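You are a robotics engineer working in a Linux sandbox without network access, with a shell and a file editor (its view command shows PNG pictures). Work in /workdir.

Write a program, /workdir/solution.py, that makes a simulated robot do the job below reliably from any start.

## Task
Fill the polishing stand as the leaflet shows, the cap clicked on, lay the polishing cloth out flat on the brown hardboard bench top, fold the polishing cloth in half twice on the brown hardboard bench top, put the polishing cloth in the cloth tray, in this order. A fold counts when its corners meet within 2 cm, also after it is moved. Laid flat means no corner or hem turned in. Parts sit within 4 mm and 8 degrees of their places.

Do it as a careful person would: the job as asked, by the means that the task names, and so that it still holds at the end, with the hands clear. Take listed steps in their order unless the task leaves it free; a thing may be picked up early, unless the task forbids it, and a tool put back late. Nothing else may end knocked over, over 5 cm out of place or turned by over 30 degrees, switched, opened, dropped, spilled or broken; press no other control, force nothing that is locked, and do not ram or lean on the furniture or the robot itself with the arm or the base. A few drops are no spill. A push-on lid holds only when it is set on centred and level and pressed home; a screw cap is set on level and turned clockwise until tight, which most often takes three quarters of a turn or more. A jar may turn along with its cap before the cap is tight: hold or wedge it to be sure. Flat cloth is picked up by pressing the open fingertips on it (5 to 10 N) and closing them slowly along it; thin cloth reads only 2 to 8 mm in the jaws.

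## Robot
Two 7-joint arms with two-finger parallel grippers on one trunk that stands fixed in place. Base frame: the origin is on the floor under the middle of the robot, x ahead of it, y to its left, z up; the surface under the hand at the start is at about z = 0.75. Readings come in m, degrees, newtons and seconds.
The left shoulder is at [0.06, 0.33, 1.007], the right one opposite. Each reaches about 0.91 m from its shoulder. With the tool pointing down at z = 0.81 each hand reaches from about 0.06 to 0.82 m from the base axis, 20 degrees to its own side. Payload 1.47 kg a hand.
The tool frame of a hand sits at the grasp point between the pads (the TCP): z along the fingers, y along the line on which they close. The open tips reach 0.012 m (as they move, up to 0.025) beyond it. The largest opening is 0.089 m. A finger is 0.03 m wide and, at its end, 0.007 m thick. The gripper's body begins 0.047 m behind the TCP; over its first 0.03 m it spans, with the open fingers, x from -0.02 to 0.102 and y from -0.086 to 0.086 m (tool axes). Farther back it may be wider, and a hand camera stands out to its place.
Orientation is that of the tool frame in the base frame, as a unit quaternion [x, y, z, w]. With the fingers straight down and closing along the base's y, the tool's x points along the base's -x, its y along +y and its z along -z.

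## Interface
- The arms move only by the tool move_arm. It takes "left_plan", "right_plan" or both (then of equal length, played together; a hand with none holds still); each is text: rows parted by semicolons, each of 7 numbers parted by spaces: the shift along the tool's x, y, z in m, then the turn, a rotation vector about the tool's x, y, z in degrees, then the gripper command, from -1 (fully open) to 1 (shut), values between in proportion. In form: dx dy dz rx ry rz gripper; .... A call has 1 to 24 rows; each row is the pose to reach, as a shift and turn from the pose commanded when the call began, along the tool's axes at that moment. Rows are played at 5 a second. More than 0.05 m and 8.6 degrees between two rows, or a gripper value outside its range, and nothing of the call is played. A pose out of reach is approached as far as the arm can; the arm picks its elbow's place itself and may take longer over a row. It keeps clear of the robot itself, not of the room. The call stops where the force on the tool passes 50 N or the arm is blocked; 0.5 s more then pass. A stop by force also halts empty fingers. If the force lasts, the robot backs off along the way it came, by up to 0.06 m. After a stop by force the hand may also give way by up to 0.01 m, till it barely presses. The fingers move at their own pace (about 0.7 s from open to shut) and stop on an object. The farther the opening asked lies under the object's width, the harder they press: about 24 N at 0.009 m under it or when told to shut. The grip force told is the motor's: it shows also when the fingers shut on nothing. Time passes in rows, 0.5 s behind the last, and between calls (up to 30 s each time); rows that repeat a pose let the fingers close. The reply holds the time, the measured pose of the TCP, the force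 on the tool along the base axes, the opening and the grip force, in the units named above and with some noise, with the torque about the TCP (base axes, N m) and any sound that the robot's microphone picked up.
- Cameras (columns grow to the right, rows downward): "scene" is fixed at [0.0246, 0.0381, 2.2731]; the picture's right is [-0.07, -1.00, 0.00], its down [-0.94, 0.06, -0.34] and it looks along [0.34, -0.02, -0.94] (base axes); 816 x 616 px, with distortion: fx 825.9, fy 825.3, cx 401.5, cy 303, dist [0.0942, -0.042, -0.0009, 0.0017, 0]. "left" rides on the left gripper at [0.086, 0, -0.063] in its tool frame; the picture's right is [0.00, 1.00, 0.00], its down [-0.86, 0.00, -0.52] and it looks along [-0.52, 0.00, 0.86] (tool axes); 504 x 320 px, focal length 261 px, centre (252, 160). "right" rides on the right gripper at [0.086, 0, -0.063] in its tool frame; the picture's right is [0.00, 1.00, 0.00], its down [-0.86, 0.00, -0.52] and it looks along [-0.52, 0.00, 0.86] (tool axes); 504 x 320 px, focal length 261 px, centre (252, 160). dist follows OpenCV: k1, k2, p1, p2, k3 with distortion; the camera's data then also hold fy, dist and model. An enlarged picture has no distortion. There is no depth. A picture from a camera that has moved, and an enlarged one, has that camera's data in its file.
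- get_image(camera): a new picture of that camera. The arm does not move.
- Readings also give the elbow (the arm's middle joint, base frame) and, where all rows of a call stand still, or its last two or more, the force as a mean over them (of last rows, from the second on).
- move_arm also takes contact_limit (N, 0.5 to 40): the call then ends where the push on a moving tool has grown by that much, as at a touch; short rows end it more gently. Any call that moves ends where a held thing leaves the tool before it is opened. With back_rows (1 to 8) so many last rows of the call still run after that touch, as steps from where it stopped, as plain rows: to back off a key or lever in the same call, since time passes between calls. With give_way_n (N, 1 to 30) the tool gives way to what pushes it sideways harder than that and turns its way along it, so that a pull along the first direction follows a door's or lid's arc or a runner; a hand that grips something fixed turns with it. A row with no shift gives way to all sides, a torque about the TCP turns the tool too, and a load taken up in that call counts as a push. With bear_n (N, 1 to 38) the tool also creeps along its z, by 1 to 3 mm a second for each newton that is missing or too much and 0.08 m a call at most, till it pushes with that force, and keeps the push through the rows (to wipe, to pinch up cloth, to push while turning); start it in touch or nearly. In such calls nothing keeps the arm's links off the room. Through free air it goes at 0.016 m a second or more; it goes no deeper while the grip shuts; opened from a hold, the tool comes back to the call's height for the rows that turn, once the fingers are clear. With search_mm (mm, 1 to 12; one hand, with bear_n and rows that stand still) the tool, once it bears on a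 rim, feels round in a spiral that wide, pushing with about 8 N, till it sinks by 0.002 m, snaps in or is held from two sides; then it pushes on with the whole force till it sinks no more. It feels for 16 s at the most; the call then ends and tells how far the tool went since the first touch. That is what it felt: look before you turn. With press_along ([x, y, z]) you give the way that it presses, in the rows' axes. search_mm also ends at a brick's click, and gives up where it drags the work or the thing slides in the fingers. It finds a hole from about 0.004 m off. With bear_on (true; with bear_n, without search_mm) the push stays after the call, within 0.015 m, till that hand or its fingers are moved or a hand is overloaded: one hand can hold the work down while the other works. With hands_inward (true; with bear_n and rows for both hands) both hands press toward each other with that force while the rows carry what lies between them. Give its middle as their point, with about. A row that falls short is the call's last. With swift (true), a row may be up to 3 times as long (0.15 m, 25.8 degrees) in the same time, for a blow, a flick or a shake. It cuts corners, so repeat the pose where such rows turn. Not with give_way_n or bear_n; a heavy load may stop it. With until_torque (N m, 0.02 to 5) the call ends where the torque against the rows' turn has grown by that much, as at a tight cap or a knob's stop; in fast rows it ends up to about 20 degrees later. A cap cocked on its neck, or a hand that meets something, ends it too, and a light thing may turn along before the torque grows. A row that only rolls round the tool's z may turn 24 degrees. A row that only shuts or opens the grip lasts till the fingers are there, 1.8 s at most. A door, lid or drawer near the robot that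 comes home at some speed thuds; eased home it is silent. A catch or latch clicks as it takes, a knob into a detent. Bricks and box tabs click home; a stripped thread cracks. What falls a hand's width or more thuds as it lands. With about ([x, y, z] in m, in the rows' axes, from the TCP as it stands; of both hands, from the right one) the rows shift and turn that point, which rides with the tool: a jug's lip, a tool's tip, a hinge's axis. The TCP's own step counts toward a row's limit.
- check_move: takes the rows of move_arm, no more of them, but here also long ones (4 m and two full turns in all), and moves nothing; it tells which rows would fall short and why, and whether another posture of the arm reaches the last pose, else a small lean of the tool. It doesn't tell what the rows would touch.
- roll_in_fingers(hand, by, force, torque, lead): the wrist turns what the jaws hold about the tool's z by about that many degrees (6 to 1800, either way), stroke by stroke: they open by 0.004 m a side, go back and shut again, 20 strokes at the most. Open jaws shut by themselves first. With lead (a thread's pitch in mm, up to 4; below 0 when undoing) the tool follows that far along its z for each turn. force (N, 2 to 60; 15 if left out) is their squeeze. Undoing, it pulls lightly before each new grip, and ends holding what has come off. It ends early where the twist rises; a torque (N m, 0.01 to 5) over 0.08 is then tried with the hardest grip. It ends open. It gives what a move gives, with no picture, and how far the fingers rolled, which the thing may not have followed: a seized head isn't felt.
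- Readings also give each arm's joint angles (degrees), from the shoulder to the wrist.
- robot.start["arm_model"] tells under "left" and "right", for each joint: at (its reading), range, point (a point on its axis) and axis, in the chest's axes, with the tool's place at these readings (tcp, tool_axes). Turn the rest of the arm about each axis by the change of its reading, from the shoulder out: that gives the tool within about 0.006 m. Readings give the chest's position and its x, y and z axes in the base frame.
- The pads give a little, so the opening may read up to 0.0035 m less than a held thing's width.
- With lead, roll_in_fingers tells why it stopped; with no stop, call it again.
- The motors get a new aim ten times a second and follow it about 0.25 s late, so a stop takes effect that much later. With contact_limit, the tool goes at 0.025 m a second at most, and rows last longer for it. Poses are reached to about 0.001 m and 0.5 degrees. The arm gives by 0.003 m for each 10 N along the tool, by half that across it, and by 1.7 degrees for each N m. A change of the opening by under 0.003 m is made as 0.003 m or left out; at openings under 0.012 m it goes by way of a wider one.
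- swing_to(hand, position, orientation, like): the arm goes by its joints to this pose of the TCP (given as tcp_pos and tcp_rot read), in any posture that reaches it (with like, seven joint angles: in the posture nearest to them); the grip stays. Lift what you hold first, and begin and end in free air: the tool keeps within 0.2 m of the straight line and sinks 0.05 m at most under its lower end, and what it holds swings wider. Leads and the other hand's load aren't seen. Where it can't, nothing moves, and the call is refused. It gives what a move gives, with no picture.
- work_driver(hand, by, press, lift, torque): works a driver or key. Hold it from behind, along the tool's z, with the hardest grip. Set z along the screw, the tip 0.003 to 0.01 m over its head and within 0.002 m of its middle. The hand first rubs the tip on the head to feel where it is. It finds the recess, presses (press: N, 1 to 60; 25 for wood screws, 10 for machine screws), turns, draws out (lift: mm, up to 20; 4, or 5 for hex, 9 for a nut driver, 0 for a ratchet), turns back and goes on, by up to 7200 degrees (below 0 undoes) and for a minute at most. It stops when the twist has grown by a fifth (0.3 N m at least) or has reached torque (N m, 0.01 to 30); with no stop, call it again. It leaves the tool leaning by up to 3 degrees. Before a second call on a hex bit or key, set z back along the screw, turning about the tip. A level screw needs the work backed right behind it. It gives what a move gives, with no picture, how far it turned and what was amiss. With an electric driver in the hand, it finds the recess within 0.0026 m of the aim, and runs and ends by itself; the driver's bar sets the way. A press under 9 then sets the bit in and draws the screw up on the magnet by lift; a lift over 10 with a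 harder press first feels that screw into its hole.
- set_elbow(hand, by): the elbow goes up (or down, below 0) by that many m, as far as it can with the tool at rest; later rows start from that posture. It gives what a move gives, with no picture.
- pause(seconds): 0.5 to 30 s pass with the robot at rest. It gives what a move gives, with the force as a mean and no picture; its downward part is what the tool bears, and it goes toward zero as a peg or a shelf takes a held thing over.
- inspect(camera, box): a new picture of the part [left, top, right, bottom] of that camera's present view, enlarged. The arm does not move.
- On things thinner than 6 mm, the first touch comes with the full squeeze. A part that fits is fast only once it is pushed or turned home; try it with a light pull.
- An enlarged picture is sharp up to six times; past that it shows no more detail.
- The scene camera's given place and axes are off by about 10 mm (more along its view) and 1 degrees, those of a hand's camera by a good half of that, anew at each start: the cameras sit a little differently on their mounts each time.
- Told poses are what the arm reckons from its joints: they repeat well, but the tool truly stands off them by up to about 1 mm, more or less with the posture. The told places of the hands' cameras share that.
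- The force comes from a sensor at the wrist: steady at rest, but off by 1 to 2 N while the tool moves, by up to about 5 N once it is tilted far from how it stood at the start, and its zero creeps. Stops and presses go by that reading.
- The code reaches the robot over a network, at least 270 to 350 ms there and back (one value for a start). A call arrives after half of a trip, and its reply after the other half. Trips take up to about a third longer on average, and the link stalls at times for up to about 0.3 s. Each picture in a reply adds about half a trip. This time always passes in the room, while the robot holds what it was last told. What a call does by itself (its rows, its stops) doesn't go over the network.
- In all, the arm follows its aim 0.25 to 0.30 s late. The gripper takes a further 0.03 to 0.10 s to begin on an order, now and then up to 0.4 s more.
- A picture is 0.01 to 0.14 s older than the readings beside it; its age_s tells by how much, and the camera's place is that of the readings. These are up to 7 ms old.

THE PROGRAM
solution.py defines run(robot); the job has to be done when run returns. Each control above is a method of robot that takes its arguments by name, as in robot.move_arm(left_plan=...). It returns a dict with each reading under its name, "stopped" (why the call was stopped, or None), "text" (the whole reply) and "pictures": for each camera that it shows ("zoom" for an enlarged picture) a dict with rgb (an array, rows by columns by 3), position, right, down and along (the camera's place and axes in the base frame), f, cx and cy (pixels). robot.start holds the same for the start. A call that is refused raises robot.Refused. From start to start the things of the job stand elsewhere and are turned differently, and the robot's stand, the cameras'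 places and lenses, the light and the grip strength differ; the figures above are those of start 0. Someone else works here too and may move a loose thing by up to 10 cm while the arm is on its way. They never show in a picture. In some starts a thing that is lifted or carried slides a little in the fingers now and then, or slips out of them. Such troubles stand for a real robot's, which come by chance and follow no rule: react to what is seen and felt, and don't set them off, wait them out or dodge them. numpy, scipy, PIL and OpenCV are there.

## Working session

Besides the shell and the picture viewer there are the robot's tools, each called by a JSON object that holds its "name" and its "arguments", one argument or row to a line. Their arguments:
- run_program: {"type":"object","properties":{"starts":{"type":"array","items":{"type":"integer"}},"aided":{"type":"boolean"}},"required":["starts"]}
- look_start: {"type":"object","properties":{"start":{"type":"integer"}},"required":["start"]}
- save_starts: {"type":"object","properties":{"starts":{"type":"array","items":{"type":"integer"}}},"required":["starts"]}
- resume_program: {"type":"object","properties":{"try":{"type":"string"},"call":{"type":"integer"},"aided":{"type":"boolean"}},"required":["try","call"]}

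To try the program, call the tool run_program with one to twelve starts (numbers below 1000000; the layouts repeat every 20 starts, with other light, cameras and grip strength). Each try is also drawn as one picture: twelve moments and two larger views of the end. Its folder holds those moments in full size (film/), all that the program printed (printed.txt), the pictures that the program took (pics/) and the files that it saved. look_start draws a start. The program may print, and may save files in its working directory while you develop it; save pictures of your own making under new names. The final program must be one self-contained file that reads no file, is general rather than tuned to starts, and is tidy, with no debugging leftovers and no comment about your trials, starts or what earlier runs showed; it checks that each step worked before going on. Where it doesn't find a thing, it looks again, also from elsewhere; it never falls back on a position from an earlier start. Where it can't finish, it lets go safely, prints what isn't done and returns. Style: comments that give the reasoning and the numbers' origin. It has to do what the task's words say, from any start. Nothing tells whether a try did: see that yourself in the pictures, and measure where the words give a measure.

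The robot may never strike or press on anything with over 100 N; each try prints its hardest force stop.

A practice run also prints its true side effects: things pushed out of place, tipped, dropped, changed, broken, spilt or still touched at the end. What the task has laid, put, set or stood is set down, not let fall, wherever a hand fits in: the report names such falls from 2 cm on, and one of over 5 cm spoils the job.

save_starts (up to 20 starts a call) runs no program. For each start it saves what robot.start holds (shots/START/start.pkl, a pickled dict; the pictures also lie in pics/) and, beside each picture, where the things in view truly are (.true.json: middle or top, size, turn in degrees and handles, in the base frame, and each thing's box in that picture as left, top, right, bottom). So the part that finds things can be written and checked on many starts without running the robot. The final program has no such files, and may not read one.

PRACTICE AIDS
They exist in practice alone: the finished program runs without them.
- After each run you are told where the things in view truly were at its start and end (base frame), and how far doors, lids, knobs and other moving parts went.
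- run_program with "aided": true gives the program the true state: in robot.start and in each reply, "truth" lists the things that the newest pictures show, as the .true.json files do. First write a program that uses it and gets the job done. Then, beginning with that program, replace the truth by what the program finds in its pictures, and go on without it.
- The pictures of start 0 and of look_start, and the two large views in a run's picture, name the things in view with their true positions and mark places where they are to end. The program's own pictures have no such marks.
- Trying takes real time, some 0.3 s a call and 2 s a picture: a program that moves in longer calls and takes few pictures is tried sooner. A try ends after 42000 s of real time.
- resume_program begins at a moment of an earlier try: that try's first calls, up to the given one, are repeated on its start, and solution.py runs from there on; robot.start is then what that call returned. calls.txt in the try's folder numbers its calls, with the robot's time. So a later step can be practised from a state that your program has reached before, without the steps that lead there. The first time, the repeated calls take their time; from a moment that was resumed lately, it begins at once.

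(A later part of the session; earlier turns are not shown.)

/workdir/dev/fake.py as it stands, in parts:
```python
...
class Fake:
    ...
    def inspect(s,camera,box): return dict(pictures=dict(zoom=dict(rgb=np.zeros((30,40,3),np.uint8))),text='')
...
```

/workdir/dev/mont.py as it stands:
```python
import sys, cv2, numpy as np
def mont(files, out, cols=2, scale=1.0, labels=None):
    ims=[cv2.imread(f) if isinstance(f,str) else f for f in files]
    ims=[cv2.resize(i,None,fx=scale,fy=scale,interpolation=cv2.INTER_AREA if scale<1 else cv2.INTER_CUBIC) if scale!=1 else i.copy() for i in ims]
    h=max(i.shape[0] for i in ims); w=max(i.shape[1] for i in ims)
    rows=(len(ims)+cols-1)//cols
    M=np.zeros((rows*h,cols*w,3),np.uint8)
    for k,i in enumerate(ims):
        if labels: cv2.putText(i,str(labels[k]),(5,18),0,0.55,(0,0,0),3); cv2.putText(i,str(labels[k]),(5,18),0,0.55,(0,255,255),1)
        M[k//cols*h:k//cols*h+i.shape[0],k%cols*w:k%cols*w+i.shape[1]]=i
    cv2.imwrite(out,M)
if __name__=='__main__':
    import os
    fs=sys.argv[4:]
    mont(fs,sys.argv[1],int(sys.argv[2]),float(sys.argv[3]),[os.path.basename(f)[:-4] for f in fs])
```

View /tmp/m1.png

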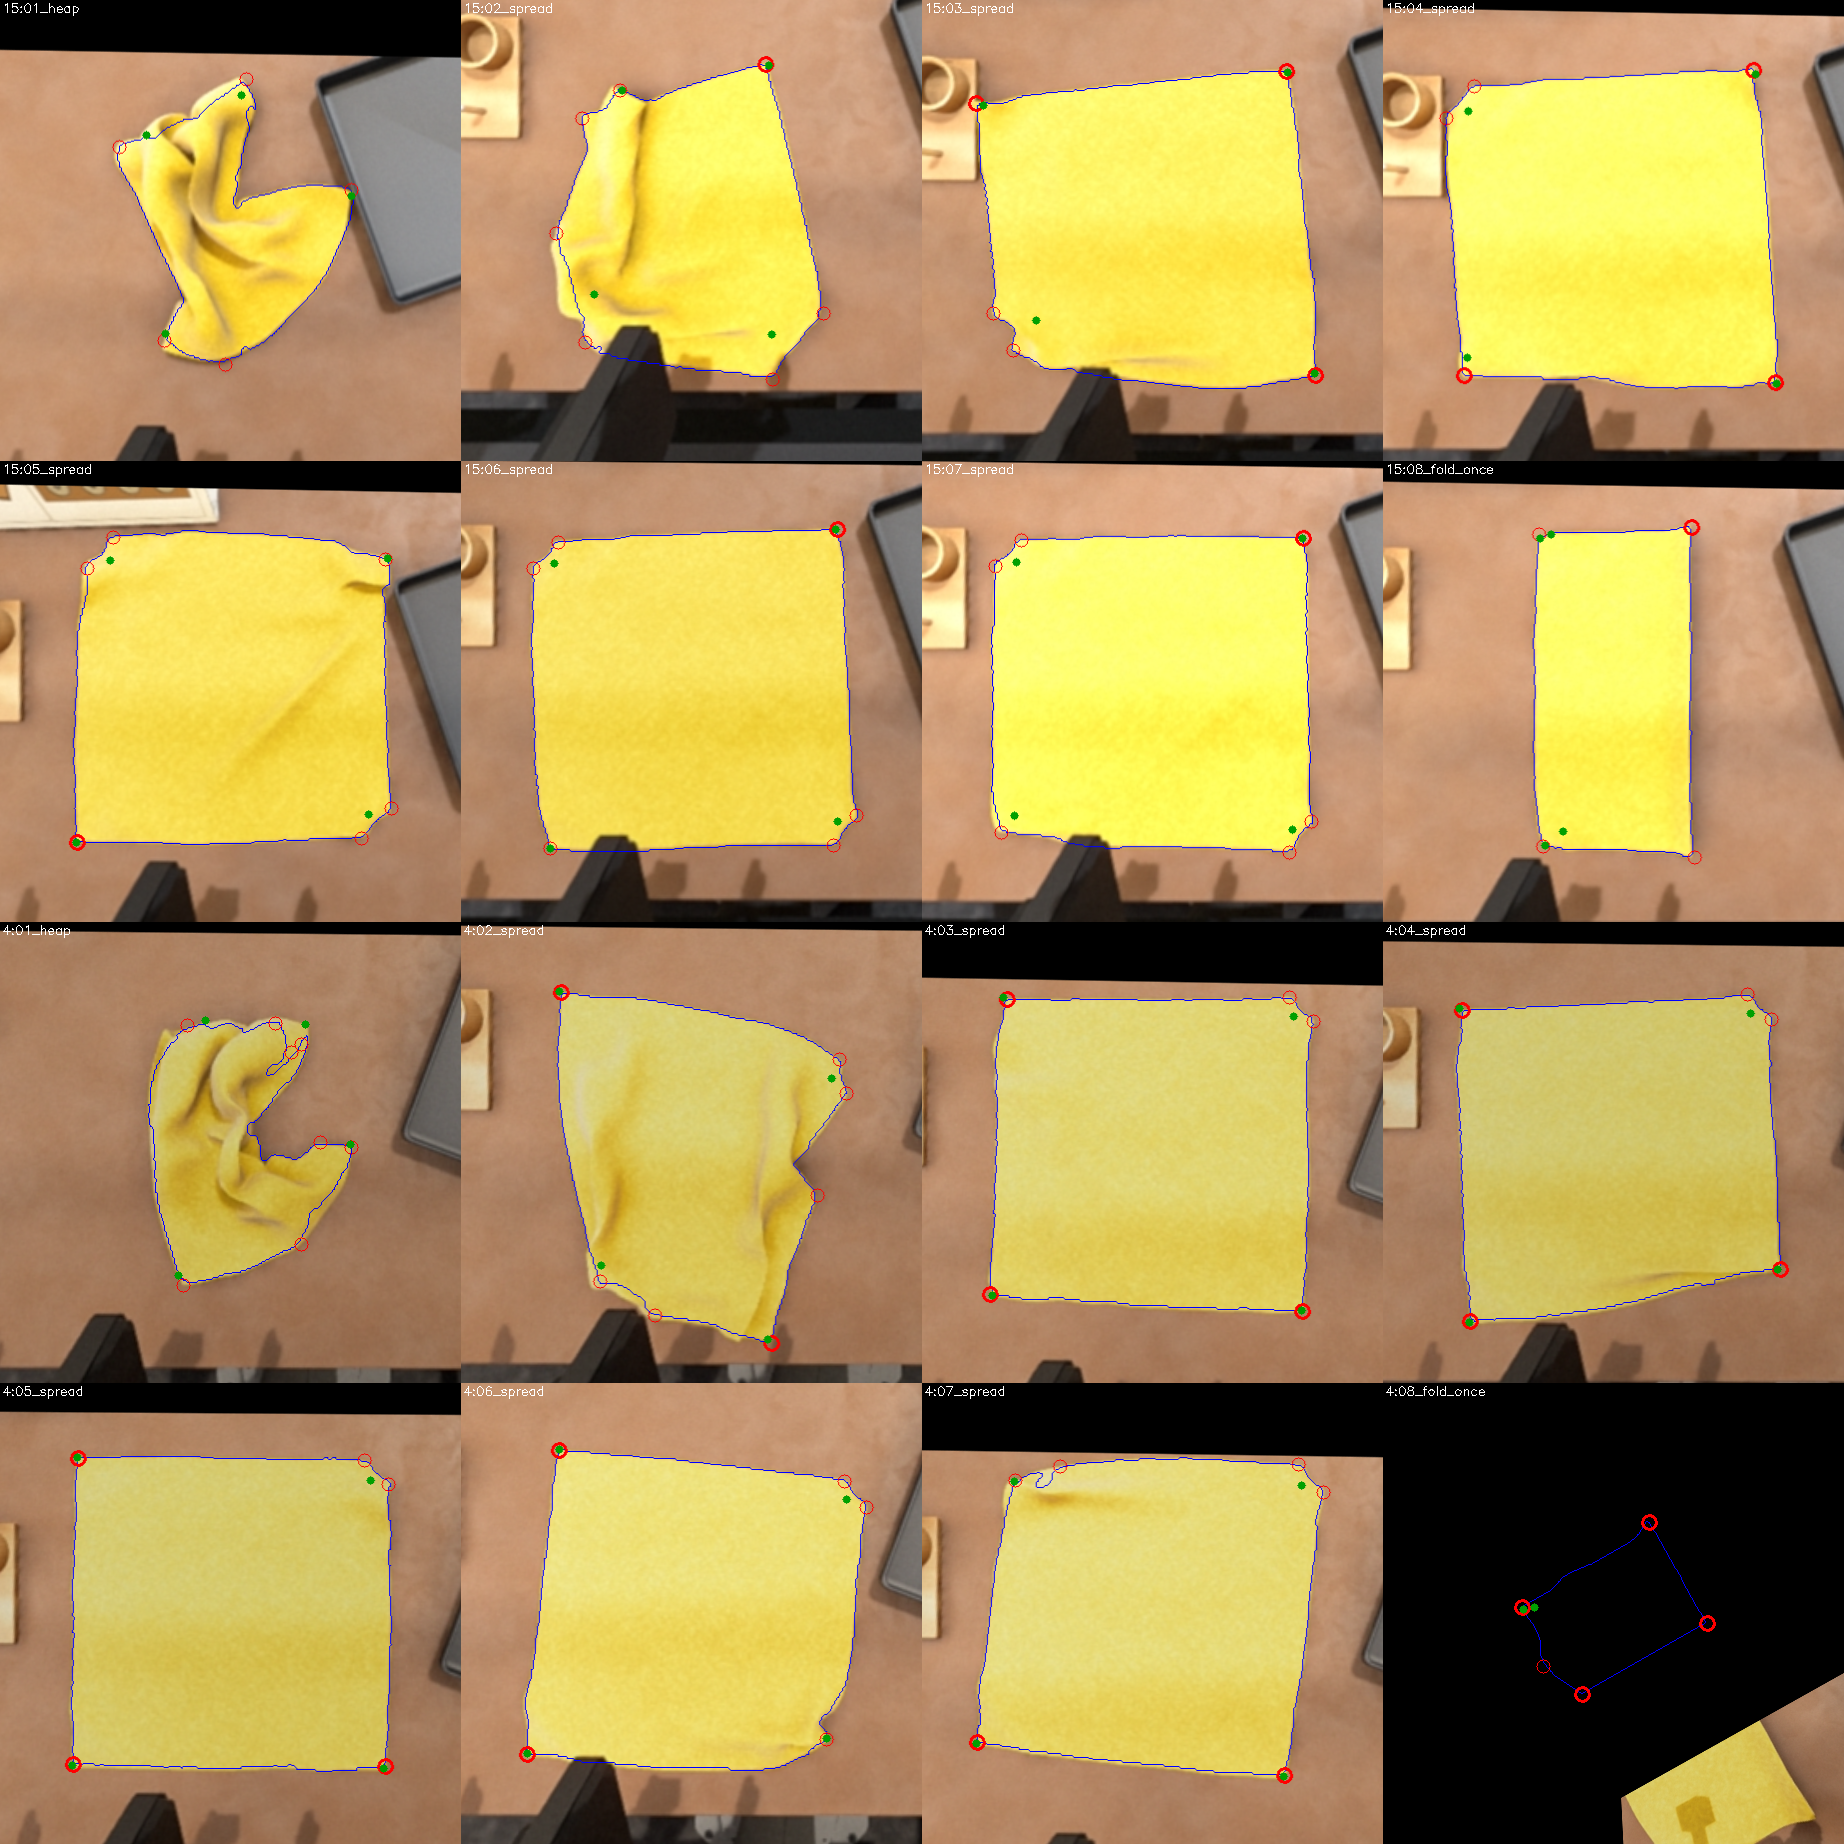

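```bash
cd /workdir && for s in 4 2 1; do echo "== $s"; grep -v "found\|refit\|grasp merit\|calibrate\|^stand\|differs\|landed" runs/011_start$s/log.txt | cut -c1-210; done; ls runs/011_start4 | head -50; cat dev/load.py
```

```text
== 4
leaflet [0.832 0.182 0.784 0.598]
   SHORT clock: 107.8 |         left hand out of reach, approached as far as the arm can: row 13 (row 13: the arm is stretched; short by 0.006 m and 0.0 degrees) |         left joints allow a turn about the too
   SHORT clock: 109.0 |         left hand out of reach, approached as far as the arm can: row 1 (row 1: the arm is stretched; short by 0.009 m and 0.0 degrees) |         left joints allow a turn about the tool'
   HEARD call 44 thud ['heard: thud']
   SHORT clock: 122.2 |         left hand out of reach, approached as far as the arm can: row 10 (row 10: the arm is stretched; short by 0.012 m and 0.0 degrees) |         left joints allow a turn about the too
   SHORT clock: 123.3 |         left hand out of reach, approached as far as the arm can: row 1 (row 1: the arm is stretched; short by 0.006 m and 0.0 degrees) |         left joints allow a turn about the tool'
   HEARD call 51 thud ['heard: thud']
cleared 4 125.8
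   SHORT clock: 126.9 |         left hand out of reach, approached as far as the arm can: row 1 (row 1: the arm is stretched; short by 0.022 m and 0.0 degrees) |         left joints allow a turn about the tool'
right mount [-0.0037 -0.002   0.0053 -0.0026 -0.0024  0.0129] 169
tray [ 0.6189 -0.2897] 69.25132833759356 0.6351551415954823
site [0.5563 0.0641] [0.01  0.005] -0.07366251897786556
VARIANT 4 release 1 crease air 0
LOOK heap t=154 n=69 area 0.342 sides 202 137 157 216 diag 278 216 wav 82 whole True flat False flaws 3.0 2.7 2.5 1.9
  TRUE open 0.38 top 52 sides 100 128 216 256 diag 191 281 at [[133, 26, 1], [129, -74, 1], [9, -119, 6], [-122, 53, 1]]
  spread cost 6.3 sense 1 angle 35 [84.817  32.0798] [ 70. -45.] [0. 0.] [0.4379 0.055 ] [ 0.5194 -0.0595]
   pinch l w 8.0 r w 0.0
   pinch r w 6.3
   taut at 138 pull 4.9 w 7.1 2.1
   laid None 0.0067 0.0021
LOOK spread t=213 n=89 area 0.746 sides 292 287 292 183 diag 410 326 wav 19 whole True flat False flaws 1.3 2.3 2.6 2.9 1.6 2.4
  TRUE open 0.75 top 34 sides 287 269 183 277 diag 406 297 at [[162, 133, 1], [75, -140, 1], [-186, -76, 1], [-112, 91, 1]]
  spread cost 4.7 sense -1 angle -15 [-50.3919  34.4241] [-45.  45.] [0. 0.] [0.6614 0.1834] [ 0.6021 -0.0365]
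   pinch l w 8.4 r w 2.7
   taut at 234 pull 1.6 w 2.3 2.7
   laid None 0.0023 0.0027
LOOK spread t=256 n=106 area 0.976 sides 290 307 295 313 diag 430 423 wav 22 whole True flat False flaws 1.3 2.5 2.8 1.0 1.6
  TRUE open 0.98 top 12 sides 292 294 310 298 diag 433 411 at [[156, 151, 1], [137, -140, 1], [-157, -148, 1], [-142, 162, 1]]
  spread cost 3.1 sense 1 angle -3 [ 39.8068 -48.221 ] [ 45. -45.] [0. 0.] [0.4717 0.1828] [ 0.4585 -0.0727]
   pinch l w 2.3 r w 2.7
   taut at 258 pull 3.3 w 2.3 2.1
   laid None 0.0023 0.0017
LOOK spread t=294 n=122 area 0.952 sides 315 276 286 311 diag 428 411 wav 21 whole True flat False flaws 1.0 2.7 2.6 1.1 0.9
  TRUE open 0.96 top 19 sides 292 257 314 314 diag 412 418 at [[145, 155, 1], [140, -137, 1], [-116, -164, 1], [-169, 145, 1]]
  spread cost 3.8 sense -1 angle 1 [-45.7461  71.5157] [-45.  45.] [0. 0.] [0.6633 0.2085] [ 0.6696 -0.0367]
   pinch l w 0.0 r w 7.6
   pinch l w 3.2
   taut at 240 pull 10.2 w 3.6 2.7
   laid None 0.0032 0.0027
LOOK spread t=352 n=145 area 1.000 sides 282 312 306 313 diag 436 422 wav 22 whole True flat False flaws 1.5 3.0 0.9 1.1
  TRUE open 0.99 top 16 sides 295 288 312 308 diag 437 413 at [[156, 155, 4], [133, -139, 1], [-155, -152, 1], [-152, 160, 1]]
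  spread cost 2.8 sense 1 angle -0 [ 42.9998 -44.5437] [ 45. -45.] [0. 0.] [0.4807 0.1939] [ 0.4789 -0.0611]
   pinch l w 2.3 r w 0.0
   pinch r w 3.2
   taut at 245 pull 7.5 w 2.3 3.2
   laid None 0.0023 0.0032
LOOK spread t=408 n=165 area 0.954 sides 313 305 283 254 diag 420 394 wav 22 whole True flat False flaws 2.5 1.2 1.2
  TRUE open 0.95 top 19 sides 292 240 300 306 diag 394 409 at [[164, 134, 5], [114, -154, 1], [-125, -134, 1], [-140, 166, 4]]
  spread cost 4.3 sense -1 angle -8 [-51.2849  15.3163] [-45.  45.] [0. 0.] [0.6534 0.1531] [ 0.6177 -0.0914]
   pinch l w 0.0 r w 2.7
   pinch l w 4.8
   taut at 249 pull 2.6 w 2.3 2.7
   laid None 0.0023 0.0027
LOOK spread t=466 n=185 area 0.963 sides 309 290 264 310 diag 400 427 wav 21 whole True flat False flaws 1.3 2.3 2.8 1.2
  TRUE open 0.97 top 20 sides 288 292 310 265 diag 400 416 at [[133, 140, 1], [129, -148, 1], [-162, -130, 1], [-129, 178, 4]]
  fold angle -6 to -60 start 0.225 [-96.3402  83.6598] [0. 0.] [0.6203 0.2074] [ 0.5893 -0.0714]
   pinch l w 2.3 r w 2.3
   taut at 285 pull 2.0 w 2.3 2.3
   laid None 0.0023 0.0023
   SHORT clock: 499.2 |         left hand out of reach, approached as far as the arm can: row 4 (row 4: the arm is stretched; short by 0.008 m and 0.0 degrees) |         left joints allow a turn about the tool'
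   SHORT clock: 500.8 |         left hand out of reach, approached as far as the arm can: row 3 (row 3: the arm is stretched; short by 0.017 m and 0.0 degrees) |         left joints allow a turn about the tool'
   SHORT clock: 502.0 |         left hand out of reach, approached as far as the arm can: row 1 (row 1: the arm is stretched; short by 0.024 m and 0.0 degrees) |         left joints allow a turn about the tool'
   SHORT clock: 504.9 |         left hand out of reach, approached as far as the arm can: row 1 (row 1: the arm is stretched; short by 0.024 m and 0.0 degrees) |         left joints allow a turn about the tool'
LOOK fold_once t=505 n=203 area 0.171 sides 144 116 153 105 diag 185 185 wav 13 whole False flat False flaws 0.5 1.3 0.5 1.4
  TRUE open 0.52 top 20 sides 310 12 309 12 diag 305 314 at [[7, 80, 1], [-262, -74, 11], [-263, -62, 9], [5, 91, 4]]
FOLD2 0.075 10
  no way to fold
   SHORT clock: 510.4 |         left hand out of reach, approached as far as the arm can: row 1 (row 1: the arm is stretched; short by 0.011 m and 0.0 degrees) |         left joints allow a turn about the tool'
   SHORT clock: 513.6 |         left hand out of reach, approached as far as the arm can: row 1 (row 1: the arm is stretched; short by 0.032 m and 0.0 degrees) |         left joints allow a turn about the tool'
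LOOK fold_again t=514 n=209 area 0.174 sides 156 116 154 106 diag 194 186 wav 6 whole False flat False flaws 0.5 0.5 1.4 0.5
  TRUE open 0.52 top 20 sides 310 12 309 12 diag 305 314 at [[8, 80, 1], [-261, -74, 11], [-262, -62, 9], [6, 91, 4]]
FOLD2 0.06 14
  no way to fold
   SHORT clock: 517.3 |         left hand out of reach, approached as far as the arm can: row 1 (row 1: the arm is stretched; short by 0.022 m and 0.0 degrees) |         left joints allow a turn about the tool'
   SHORT clock: 519.7 |         left hand out of reach, approached as far as the arm can: row 1 (row 1: the arm is stretched; short by 0.012 m and 0.0 degrees) |         left joints allow a turn about the tool'
LOOK fold_again t=520 n=215 area 0.178 sides 155 117 153 108 diag 195 187 wav 5 whole False flat False flaws 0.4 0.4 1.0 0.6
  TRUE open 0.52 top 20 sides 310 12 309 12 diag 305 314 at [[9, 80, 1], [-260, -74, 11], [-261, -62, 9], [7, 91, 4]]
FOLD2 0.06 7
  no way to fold
LOOK fold_again t=530 n=219 area 0.501 sides 328 151 311 154 diag 355 353 wav 8 whole True flat False flaws 1.3 1.1 0.8 2.1
  TRUE open 0.52 top 20 sides 310 12 309 12 diag 305 314 at [[102, 133, 1], [-167, -21, 11], [-168, -9, 9], [100, 144, 4]]
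end 530.3 47.721112142
== 2
leaflet [0.628 0.13  0.668 0.548]
cleared 4 124.5
right mount [ 0.0031  0.0058  0.0017 -0.0038 -0.0067 -0.0019] 270
tray [ 0.4975 -0.3076] 66.14575508037763 0.6910123542963366
site [0.4342 0.0551] [-0.01  -0.005] -0.14925206107717584
VARIANT 2 release 2 crease air 0
LOOK heap t=152 n=67 area 0.316 sides 157 122 238 172 diag 219 265 wav 55 whole True flat False flaws 2.5 2.7 2.6 0.8 1.1 2.7 1.3
  TRUE open 0.34 top 68 sides 107 114 225 245 diag 196 266 at [[129, 40, 1], [116, -66, 1], [15, -119, 1], [-115, 65, 1]]
  spread cost 3.0 sense 1 angle 42 [-132.1887   -7.2627] [-135.  -45.] [0. 0.] [0.2958 0.0634] [ 0.4016 -0.0536]
   pinch l w 2.9 r w 13.7
   taut at 220 pull 1.3 w 2.3 13.7
   laid None 0.0023 0.0137
LOOK spread t=196 n=86 area 0.832 sides 275 233 312 286 diag 393 388 wav 23 whole True flat False flaws 2.7 2.8 1.3 1.0 1.8
  TRUE open 0.83 top 39 sides 231 273 290 312 diag 395 386 at [[164, 119, 1], [154, -112, 2], [-115, -160, 2], [-148, 128, 1]]
  spread cost 3.3 sense -1 angle -3 [-26.3197  53.6245] [-20.  45.] [6. 0.] [0.5481 0.1448] [ 0.5386 -0.0397]
   pinch l w 2.9 r w 3.2
   taut at 228 pull 1.3 w 3.2 3.2
   laid None 0.0032 0.0032
LOOK spread t=236 n=102 area 1.006 sides 304 300 300 315 diag 421 441 wav 10 whole True flat False flaws 1.3 2.3 1.0 1.4
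  TRUE open 0.98 top 17 sides 298 300 302 312 diag 433 423 at [[148, 162, 1], [161, -136, 1], [-137, -164, 17], [-163, 136, 1]]
  spread cost 3.0 sense 1 angle 4 [ 54.3428 -38.9879] [ 45. -45.] [0. 0.] [0.3227 0.1549] [ 0.3392 -0.094 ]
   pinch l w 2.3 r w 2.3
   taut at 247 pull 2.6 w 2.3 2.3
   laid None 0.0023 0.0023
LOOK spread t=273 n=117 area 1.006 sides 303 304 310 294 diag 437 419 wav 10 whole True flat False flaws 1.2 1.5 0.9 2.8
  TRUE open 1.0 top 13 sides 303 304 296 313 diag 435 425 at [[168, 143, 1], [141, -159, 1], [-162, -140, 4], [-145, 155, 1]]
  spread cost 2.5 sense -1 angle -6 [-50.0337  40.0339] [-45.  45.] [0. 0.] [0.5512 0.1604] [ 0.527  -0.0858]
   pinch l w 0.0 r w 2.3
   pinch l w 12.8
   taut at 241 pull 14.2 w 12.8 2.3
   laid None 0.0128 0.0023
LOOK spread t=319 n=136 area 0.970 sides 303 293 273 303 diag 411 417 wav 17 whole True flat False flaws 1.2 1.4 2.6 2.2
  TRUE open 0.96 top 22 sides 299 303 304 273 diag 409 424 at [[135, 146, 1], [146, -153, 1], [-157, -141, 4], [-138, 162, 1]]
  spread cost 3.4 sense 1 angle 89 [-52.1314  42.9018] [-135.  -45.] [0. 0.] [ 0.3415 -0.0577] [ 0.5855 -0.0618]
   pinch l w 3.2 r w 3.6
   taut at 249 pull 1.9 w 2.9 2.3
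   laid None 0.0029 0.0029
LOOK spread t=362 n=153 area 0.997 sides 287 293 307 310 diag 424 422 wav 16 whole True flat False flaws 0.9 1.2 1.7 1.7
  TRUE open 0.98 top 19 sides 294 286 309 310 diag 423 425 at [[160, -147, 1], [-134, -159, 1], [-164, 125, 6], [143, 163, 1]]
  smooth [4. 6.] [-11. -17.]
LOOK smooth t=377 n=161 area 1.021 sides 312 308 310 315 diag 436 445 wav 5 whole True flat True flaws 1.3 1.3 1.1 1.6
  TRUE open 1.0 top 9 sides 306 311 309 311 diag 430 445 at [[163, -142, 1], [-142, -170, 1], [-162, 140, 7], [146, 169, 1]]
  fold angle 94 to 90 start 0.230 [3.9182 3.9182] [0. 0.] [0.2581 0.0312] [0.5376 0.0504]
   pinch l w 2.3 r w 2.9
   taut at 285 pull 1.6 w 2.3 2.3
   laid None 0.0023 0.0023
LOOK fold_once t=416 n=176 area 0.504 sides 328 151 314 149 diag 357 351 wav 5 whole True flat False flaws 1.2 0.6 1.1 1.2
  TRUE open 0.5 top 19 sides 311 11 310 11 diag 308 313 at [[155, 65, 1], [-156, 69, 1], [-153, 71, 11], [157, 76, 1]]
FOLD2 0.06 7
  fold angle 1 to 0 start 0.230 [ 90.7345 -89.2655] [-8. -8.] [0.4329 0.0973] [ 0.4344 -0.0191]
   pinch l w 2.9 r w 4.3
LOOK fold_again t=447 n=186 area 0.508 sides 316 152 301 157 diag 346 344 wav 10 whole True flat False flaws 1.5 0.6 2.4 1.3
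  TRUE open 0.51 top 20 sides 312 10 299 17 diag 309 302 at [[160, 64, 1], [-152, 74, 1], [-149, 73, 11], [150, 78, 1]]
FOLD2 0.075 10
  fold angle 1 to 0 start 0.230 [ 90.5876 -89.4124] [0. 0.] [0.4314 0.0962] [ 0.4327 -0.026 ]
   pinch l w 4.3 r w 3.6
LOOK fold_again t=477 n=196 area 0.503 sides 311 145 299 158 diag 338 342 wav 16 whole True flat False flaws 0.7 1.1 1.2
  TRUE open 0.52 top 22 sides 312 12 294 22 diag 311 295 at [[163, 59, 1], [-148, 78, 1], [-147, 74, 12], [147, 74, 1]]
FOLD2 0.06 14
  fold angle -1 to 0 start 0.230 [ 89.132 -90.868] [-8. -8.] [0.4386 0.0973] [ 0.4368 -0.0241]
   pinch l w 14.8 r w 4.0
LOOK fold_again t=509 n=206 area 0.500 sides 307 152 297 158 diag 338 340 wav 17 whole True flat False flaws 1.2 0.9 2.8 1.7
  TRUE open 0.51 top 22 sides 310 11 295 22 diag 312 293 at [[163, 58, 1], [-146, 79, 1], [-148, 74, 11], [147, 73, 1]]
end 508.8 31.350389525
== 1
leaflet [0.728 0.1   0.772 0.518]
cleared 4 131.0
right mount [ 0.0028 -0.0047  0.0024  0.0018 -0.0048 -0.0032] 383
tray [ 0.4268 -0.2901] 81.27044844252363 0.7020850598759748
site [0.5133 0.0351] [0.02  0.025] -0.1915339654235521
VARIANT 1 release 1 crease air 1
LOOK heap t=162 n=69 area 0.328 sides 222 127 124 238 diag 260 222 wav 79 whole True flat False flaws 2.5 2.5 2.2 2.6 2.7 1.3
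  TRUE open 0.36 top 67 sides 143 78 237 239 diag 212 244 at [[101, 91, 1], [98, -52, 1], [53, -116, 1], [-131, 33, 1]]
  spread cost 5.0 sense 1 angle 56 [-121.4375  -25.5056] [-135.  -45.] [0. 0.] [0.4115 0.015 ] [ 0.548  -0.0778]
   pinch l w 2.5 r w 3.2
   taut at 246 pull 1.8 w 2.5 3.2
   laid None 0.0025 0.0032
LOOK spread t=211 n=87 area 0.693 sides 258 232 267 302 diag 392 352 wav 39 whole True flat False flaws 0.9 1.1 1.7
  TRUE open 0.7 top 36 sides 177 250 291 266 diag 385 291 at [[150, 113, 3], [114, -60, 1], [-109, -172, 13], [-116, 119, 1]]
  spread cost 2.9 sense -1 angle -6 [-26.4424  47.099 ] [-20.  45.] [0. 0.] [0.6022 0.1459] [ 0.584  -0.0327]
   pinch l w 2.5 r w 3.2
   taut at 171 pull 17.2 w 2.5 3.2
   laid None 0.0025 0.0032
LOOK spread t=248 n=103 area 0.805 sides 301 276 213 301 diag 359 406 wav 28 whole True flat False flaws 1.7 0.8
  TRUE open 0.81 top 33 sides 146 290 304 297 diag 390 329 at [[152, 104, 1], [141, -42, 1], [-113, -182, 1], [-145, 120, 1]]
  spread cost 5.7 sense 1 angle 2 [ 51.9651 -16.2691] [ 45. -45.] [0. 0.] [0.4086 0.1198] [ 0.4158 -0.117 ]
   pinch l w 2.7 r w 3.5
   taut at 233 pull 3.6 w 2.7 2.7
   laid None 0.0025 0.0027
LOOK spread t=289 n=119 area 1.011 sides 316 293 311 303 diag 422 442 wav 21 whole True flat False flaws 0.8 2.3 2.8 0.9 1.4
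  TRUE open 0.99 top 13 sides 287 298 315 306 diag 443 409 at [[157, 153, 1], [141, -134, 1], [-156, -160, 1], [-149, 155, 1]]
  spread cost 2.5 sense 1 angle -2 [ 43.1765 -43.8347] [ 45. -45.] [0. 0.] [0.3666 0.1659] [ 0.3592 -0.0919]
   pinch l w 3.2 r w 0.0
   pinch r w 7.3
   SHORT clock: 327.5 |                 left joints allow a turn about the tool's z of: [250.0, -110.0] | right joints allow a turn about the tool's z of: [110.0, -250.0] | chest position: [0.0001, 0.0, 1.0069]
   taut at 260 pull 5.0 w 3.2 2.0
   laid fell short 0.0032 0.002
LOOK spread t=353 n=143 area 0.300 sides 322 123 246 89 diag 306 293 wav 17 whole True flat False flaws 1.2 1.5 2.7 1.3
  TRUE open 0.31 top 34 sides 295 67 276 55 diag 318 247 at [[-50, 171, 16], [26, -114, 1], [-33, -146, 6], [-15, 129, 22]]
  spread cost 5.3 sense 1 angle 3 [-155.8869  -33.6876] [-160.  -45.] [0. 0.] [0.6964 0.2066] [ 0.7084 -0.0258]
   pinch l w 8.0 r w 4.0
   taut at 227 pull 4.0 w 7.3 2.7
   laid None 0.0073 0.0027
LOOK spread t=409 n=161 area 0.437 sides 301 101 243 231 diag 272 334 wav 24 whole True flat False flaws 1.3 1.2 2.8
  TRUE open 0.45 top 35 sides 296 196 281 53 diag 324 252 at [[-43, 186, 1], [100, -73, 8], [-86, -135, 2], [-34, 140, 26]]
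  spread cost 4.4 sense 1 angle -2 [ 57.6151 129.0154] [ 45. 135.] [0. 0.] [0.3531 0.1324] [ 0.3455 -0.0756]
   pinch l w 3.5 r w 0.0
   pinch r w 2.5
   taut at 208 pull 3.2 w 3.5 2.5
   laid None 0.0035 0.0025
LOOK spread t=469 n=182 area 0.598 sides 230 268 256 178 diag 301 349 wav 30 whole True flat False flaws 1.6 1.4 0.8 2.6
  TRUE open 0.6 top 37 sides 200 268 271 125 diag 315 277 at [[68, 117, 14], [154, -63, 1], [-99, -150, 1], [-55, 115, 37]]
end 468.9 39.730253241
calls.txt
film
film.png
log.txt
pics
printed.txt
rec.pkl
solution.py
top_01_heap.png
top_02_spread.png
top_03_spread.png
top_04_spread.png
top_05_spread.png
top_06_spread.png
top_07_spread.png
top_08_fold_once.png
top_09_fold_again.png
top_10_fold_again.png
top_11_fold_again.png
z_01_00_down.png
z_01_01_open.png
z_02_02_down.png
z_02_03_open.png
z_03_04_down.png
z_03_05_open.png
z_04_06_down.png
z_04_07_open.png
z_05_08_down.png
z_05_09_open.png
z_06_10_down.png
z_06_11_open.png
import glob,pickle,time,sys,os
sys.path.insert(0,'/workdir/dev')
from mont import mont
for f in sorted(glob.glob('/workdir/src/*.py')): exec(compile(open(f).read(),f,'exec'))
np.set_printoptions(precision=4,suppress=True,linewidth=200)
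def things(rec):
    T={}
    for q in rec:
        for t in q['truth']: T[(t['name'],tuple(t.get('centre',t.get('top'))))]=t
    return list(T.values())
```

```bash
cd /workdir && sed -n 140,147p runs/011_start4/calls.txt | cut -c1-200; ls runs; python3 - <<'P'
import pickle
r=pickle.load(open('runs/011_start4/rec.pkl','rb'))
for q in r[:20]: print(q['n'],q['arm'],q['w'],q.get('tag'))
print([t for t in r[-1]['truth'] if 'cloth' in t['name']])
P
cat dev/fake2.py; python3 -c "
import sys; sys.path.insert(0,'dev')
from mont import mont
import inspect; print(inspect.getsource(mont))"
```

```text
140 349.1 s move_arm
141 349.5 s get_image
142 350.0 s get_image
143 352.0 s move_arm
144 352.4 s get_image
145 353.0 s get_image
146 358.7 s move_arm
147 359.0 s get_image
002_start3
003_start3
004_start13
005_start1
005_start13
005_start18
005_start4
006_start13
006_start19
006_start4
007_start0
007_start1
007_start10
007_start15
007_start17
007_start2
007_start3
007_start5
007_start6
007_start8
008_start0
008_start1
008_start15
008_start17
008_start2
008_start3
008_start4
008_start5
008_start6
008_start7
008_start8
008_start9
009_start0
009_start1
009_start10
009_start11
009_start12
009_start2
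009_start4
009_start5
009_start6
009_start7
009_start8
009_start9
010_start0
010_start1
010_start10
010_start11
010_start12
010_start2
010_start4
010_start5
010_start6
010_start7
010_start8
010_start9
011_start0
011_start1
011_start13
011_start15
011_start18
011_start2
011_start3
011_start4
011_start6
011_start7
011_start8
011_start9
4 left 0.0888 None
6 left 0.0888 None
8 left 0.0888 None
10 left 0.0888 None
12 left 0.0888 None
14 left 0.0888 None
16 left 0.0888 None
19 left 0.0888 None
21 left 0.0888 None
23 left 0.0888 None
55 right 0.0888 None
57 right 0.0888 None
59 right 0.0888 None
62 right 0.0888 None
64 right 0.0888 None
66 right 0.0888 None
68 left 0.0888 None
69 right 0.0888 heap
71 right 0.0552 None
88 left 0.0884 None
[{'name': 'polishing cloth', 'centre': [0.568, 0.048, 0.753], 'corners': [[0.743, 0.06, 0.769], [0.667, 0.19, 0.754], [0.399, 0.037, 0.759], [0.468, -0.097, 0.769]], 'top_z': 0.77, 'own_corners': [[0.669, 0.179, 0.751], [0.4, 0.025, 0.761], [0.399, 0.037, 0.759], [0.667, 0.19, 0.754]], 'lies_open': 0.52}, {'name': 'cloth tray', 'centre': [0.619, -0.285, 0.765], 'size': [0.23, 0.23, 0.03], 'yaw': -111.0, 'tilt': 0, 'foot_top_z': [0.75, 0.78]}]
"""kinematic dry run with a synthetic cloth outline: checks planning for every layout"""
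import sys,os,pickle,time
exec(open('/workdir/dev/load.py').read())
log=print
from scipy.spatial.transform import Rotation as Ro
class Fake:
    class Refused(Exception): pass
    def __init__(s,n):
        s.start=pickle.load(open('/workdir/shots/%d/start.pkl'%n,'rb')); s.s=dict(s.start); s.s.update(stopped=None,text=''); s.rows=0
    def move_arm(s,**k):
        for a in('left','right'):
            if a+'_plan' in k:
                rows=np.array([[float(x) for x in r.split()] for r in k[a+'_plan'].split(';')]); prev=np.zeros(7)
                for r in rows:
                    assert np.linalg.norm(r[:3]-prev[:3])<=0.05 and np.degrees((Ro.from_rotvec(np.radians(r[3:6]))*Ro.from_rotvec(np.radians(prev[3:6])).inv()).magnitude())<=8.6 and abs(r[6])<=1,(r,prev); prev=r
                R=Ro.from_quat(s.s[a+'_tcp_rot']); s.s[a+'_tcp_pos']=s.s[a+'_tcp_pos']+R.apply(r[:3]); s.s[a+'_tcp_rot']=(R*Ro.from_rotvec(np.radians(r[3:6]))).as_quat()
                s.s[a+'_width']=max(0.005,(1-r[6])/2*0.089)
        s.rows+=len(rows)+4
        return dict(s.s)
class Syn(Outline):
    def __init__(o,c,hx,hy,yaw):
        ch=Chart(c-0.4,c+0.4,0.001); P=c+rectangle([0,0],hx,hy,0)[:,:2]@turn(UP,yaw)[:2,:2].T
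        class V:
            clear=1.0
            def mask(v,k): return 0.0
            def sample(v,im,pts):
                m=cv2.fillConvexPoly(np.zeros(ch.shape,np.float32),(ch.pixel(P)*16).round().astype(np.int32),1,shift=4)
                v.k=getattr(v,'k',0)+1
                return np.ones(ch.shape,np.float32) if v.k==1 else 1-m
        Outline.__init__(o,[V()],ch,0.75)
def setup(n):
    b,t,_=pickle.load(open('/workdir/dev/layouts.pkl','rb'))[n]; b=np.array(b[:2])
    rig=Rig(Fake(n)); bench=Bench(); P=bench.chart.points(0)
    bench.top=((np.abs(P[...,0]-b[0])<0.37)&(np.abs(P[...,1]-b[1])<0.64)).astype(np.uint8); bench.inland=cv2.distanceTransform(np.pad(bench.top,1),cv2.DIST_L2,5)[1:-1,1:-1]*0.002
    stand=Thing(STAND,frame(at(b+[-0.065,0.335],0.75)))
    leaf=np.array([at(b+[0.03+h/2,y],0.75+h) for y in np.linspace(0.07,0.52,45) for h in np.arange(0,0.27,0.01)])
    bench.leaflet=leaf; c=Cloth(rig,bench,stand,np.concatenate([stand.cloud,moved(stand.T@frame(at(RING,0.02)),BOTTLE.cloud),leaf]))
    global find_fixture
    find_fixture=lambda *a:(frame(at(t['centre'],0.75),turn(UP,t['yaw'])),1.0)
    c.find_tray([]); c.choose_site(); c.in_place=lambda *a:True
    return c
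def home(c):
    c.rig.travel({a:(*camera_pose(at(c.site+s*0.14*Y,1.2),0,24),OPEN) for a,s in((c.left,1),(c.right,-1))},0.9,ROW_STEP)
if __name__=='__main__':
  for n in map(int,sys.argv[1:]):
    print('=====',n); c=setup(n); home(c); o=Syn(c.site,0.156,0.156,3)
    for spoil in (-1,1):
        c.spoiled=[c.site+[spoil*0.156,y] for y in(-0.156,0.156)]; t=time.time(); print(c.spread(o),'%.1fs'%(time.time()-t)); home(c)
    c.gather(o); home(c); c.smooth(o); home(c)
    print(c.fold_once(o)); a=heading(c.left.tip-c.right.tip); home(c); print(c.fold_again(Syn(c.site,0.156,0.078,a+2))); home(c)
    for side in(-X,-Y): c.stow(Syn(c.site,0.078,0.078,2),side); print('yaw',heading(-c.right.R[:,2]),c.right.twist(c.right.p,c.right.R)); home(c)
    print('rows',c.rig.robot.rows)
def mont(files, out, cols=2, scale=1.0, labels=None):
    ims=[cv2.imread(f) if isinstance(f,str) else f for f in files]
    ims=[cv2.resize(i,None,fx=scale,fy=scale,interpolation=cv2.INTER_AREA if scale<1 else cv2.INTER_CUBIC) if scale!=1 else i.copy() for i in ims]
    h=max(i.shape[0] for i in ims); w=max(i.shape[1] for i in ims)
    rows=(len(ims)+cols-1)//cols
    M=np.zeros((rows*h,cols*w,3),np.uint8)
    for k,i in enumerate(ims):
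        if labels: cv2.putText(i,str(labels[k]),(5,18),0,0.55,(0,0,0),3); cv2.putText(i,str(labels[k]),(5,18),0,0.55,(0,255,255),1)
        M[k//cols*h:k//cols*h+i.shape[0],k%cols*w:k%cols*w+i.shape[1]]=i
    cv2.imwrite(out,M)
```

```bash
cd /workdir && python3 - <<'P'
import glob,cv2,numpy as np
rows=[]
for s in (4,2):
    F=sorted(glob.glob('runs/011_start%d/z_*.png'%s))[:12]
    ims=[cv2.imread(f) for f in F]
    for f,im in zip(F,ims): cv2.putText(im,str(s)+f[-17:-4],(2,14),0,0.5,(0,0,255),1)
    while len(ims)<12: ims.append(ims[0]*0)
    rows+= [np.hstack(ims[k:k+4]) for k in (0,4,8)]
cv2.imwrite('/tmp/m.png',np.vstack(rows))
P
```

```text
(no output)
```

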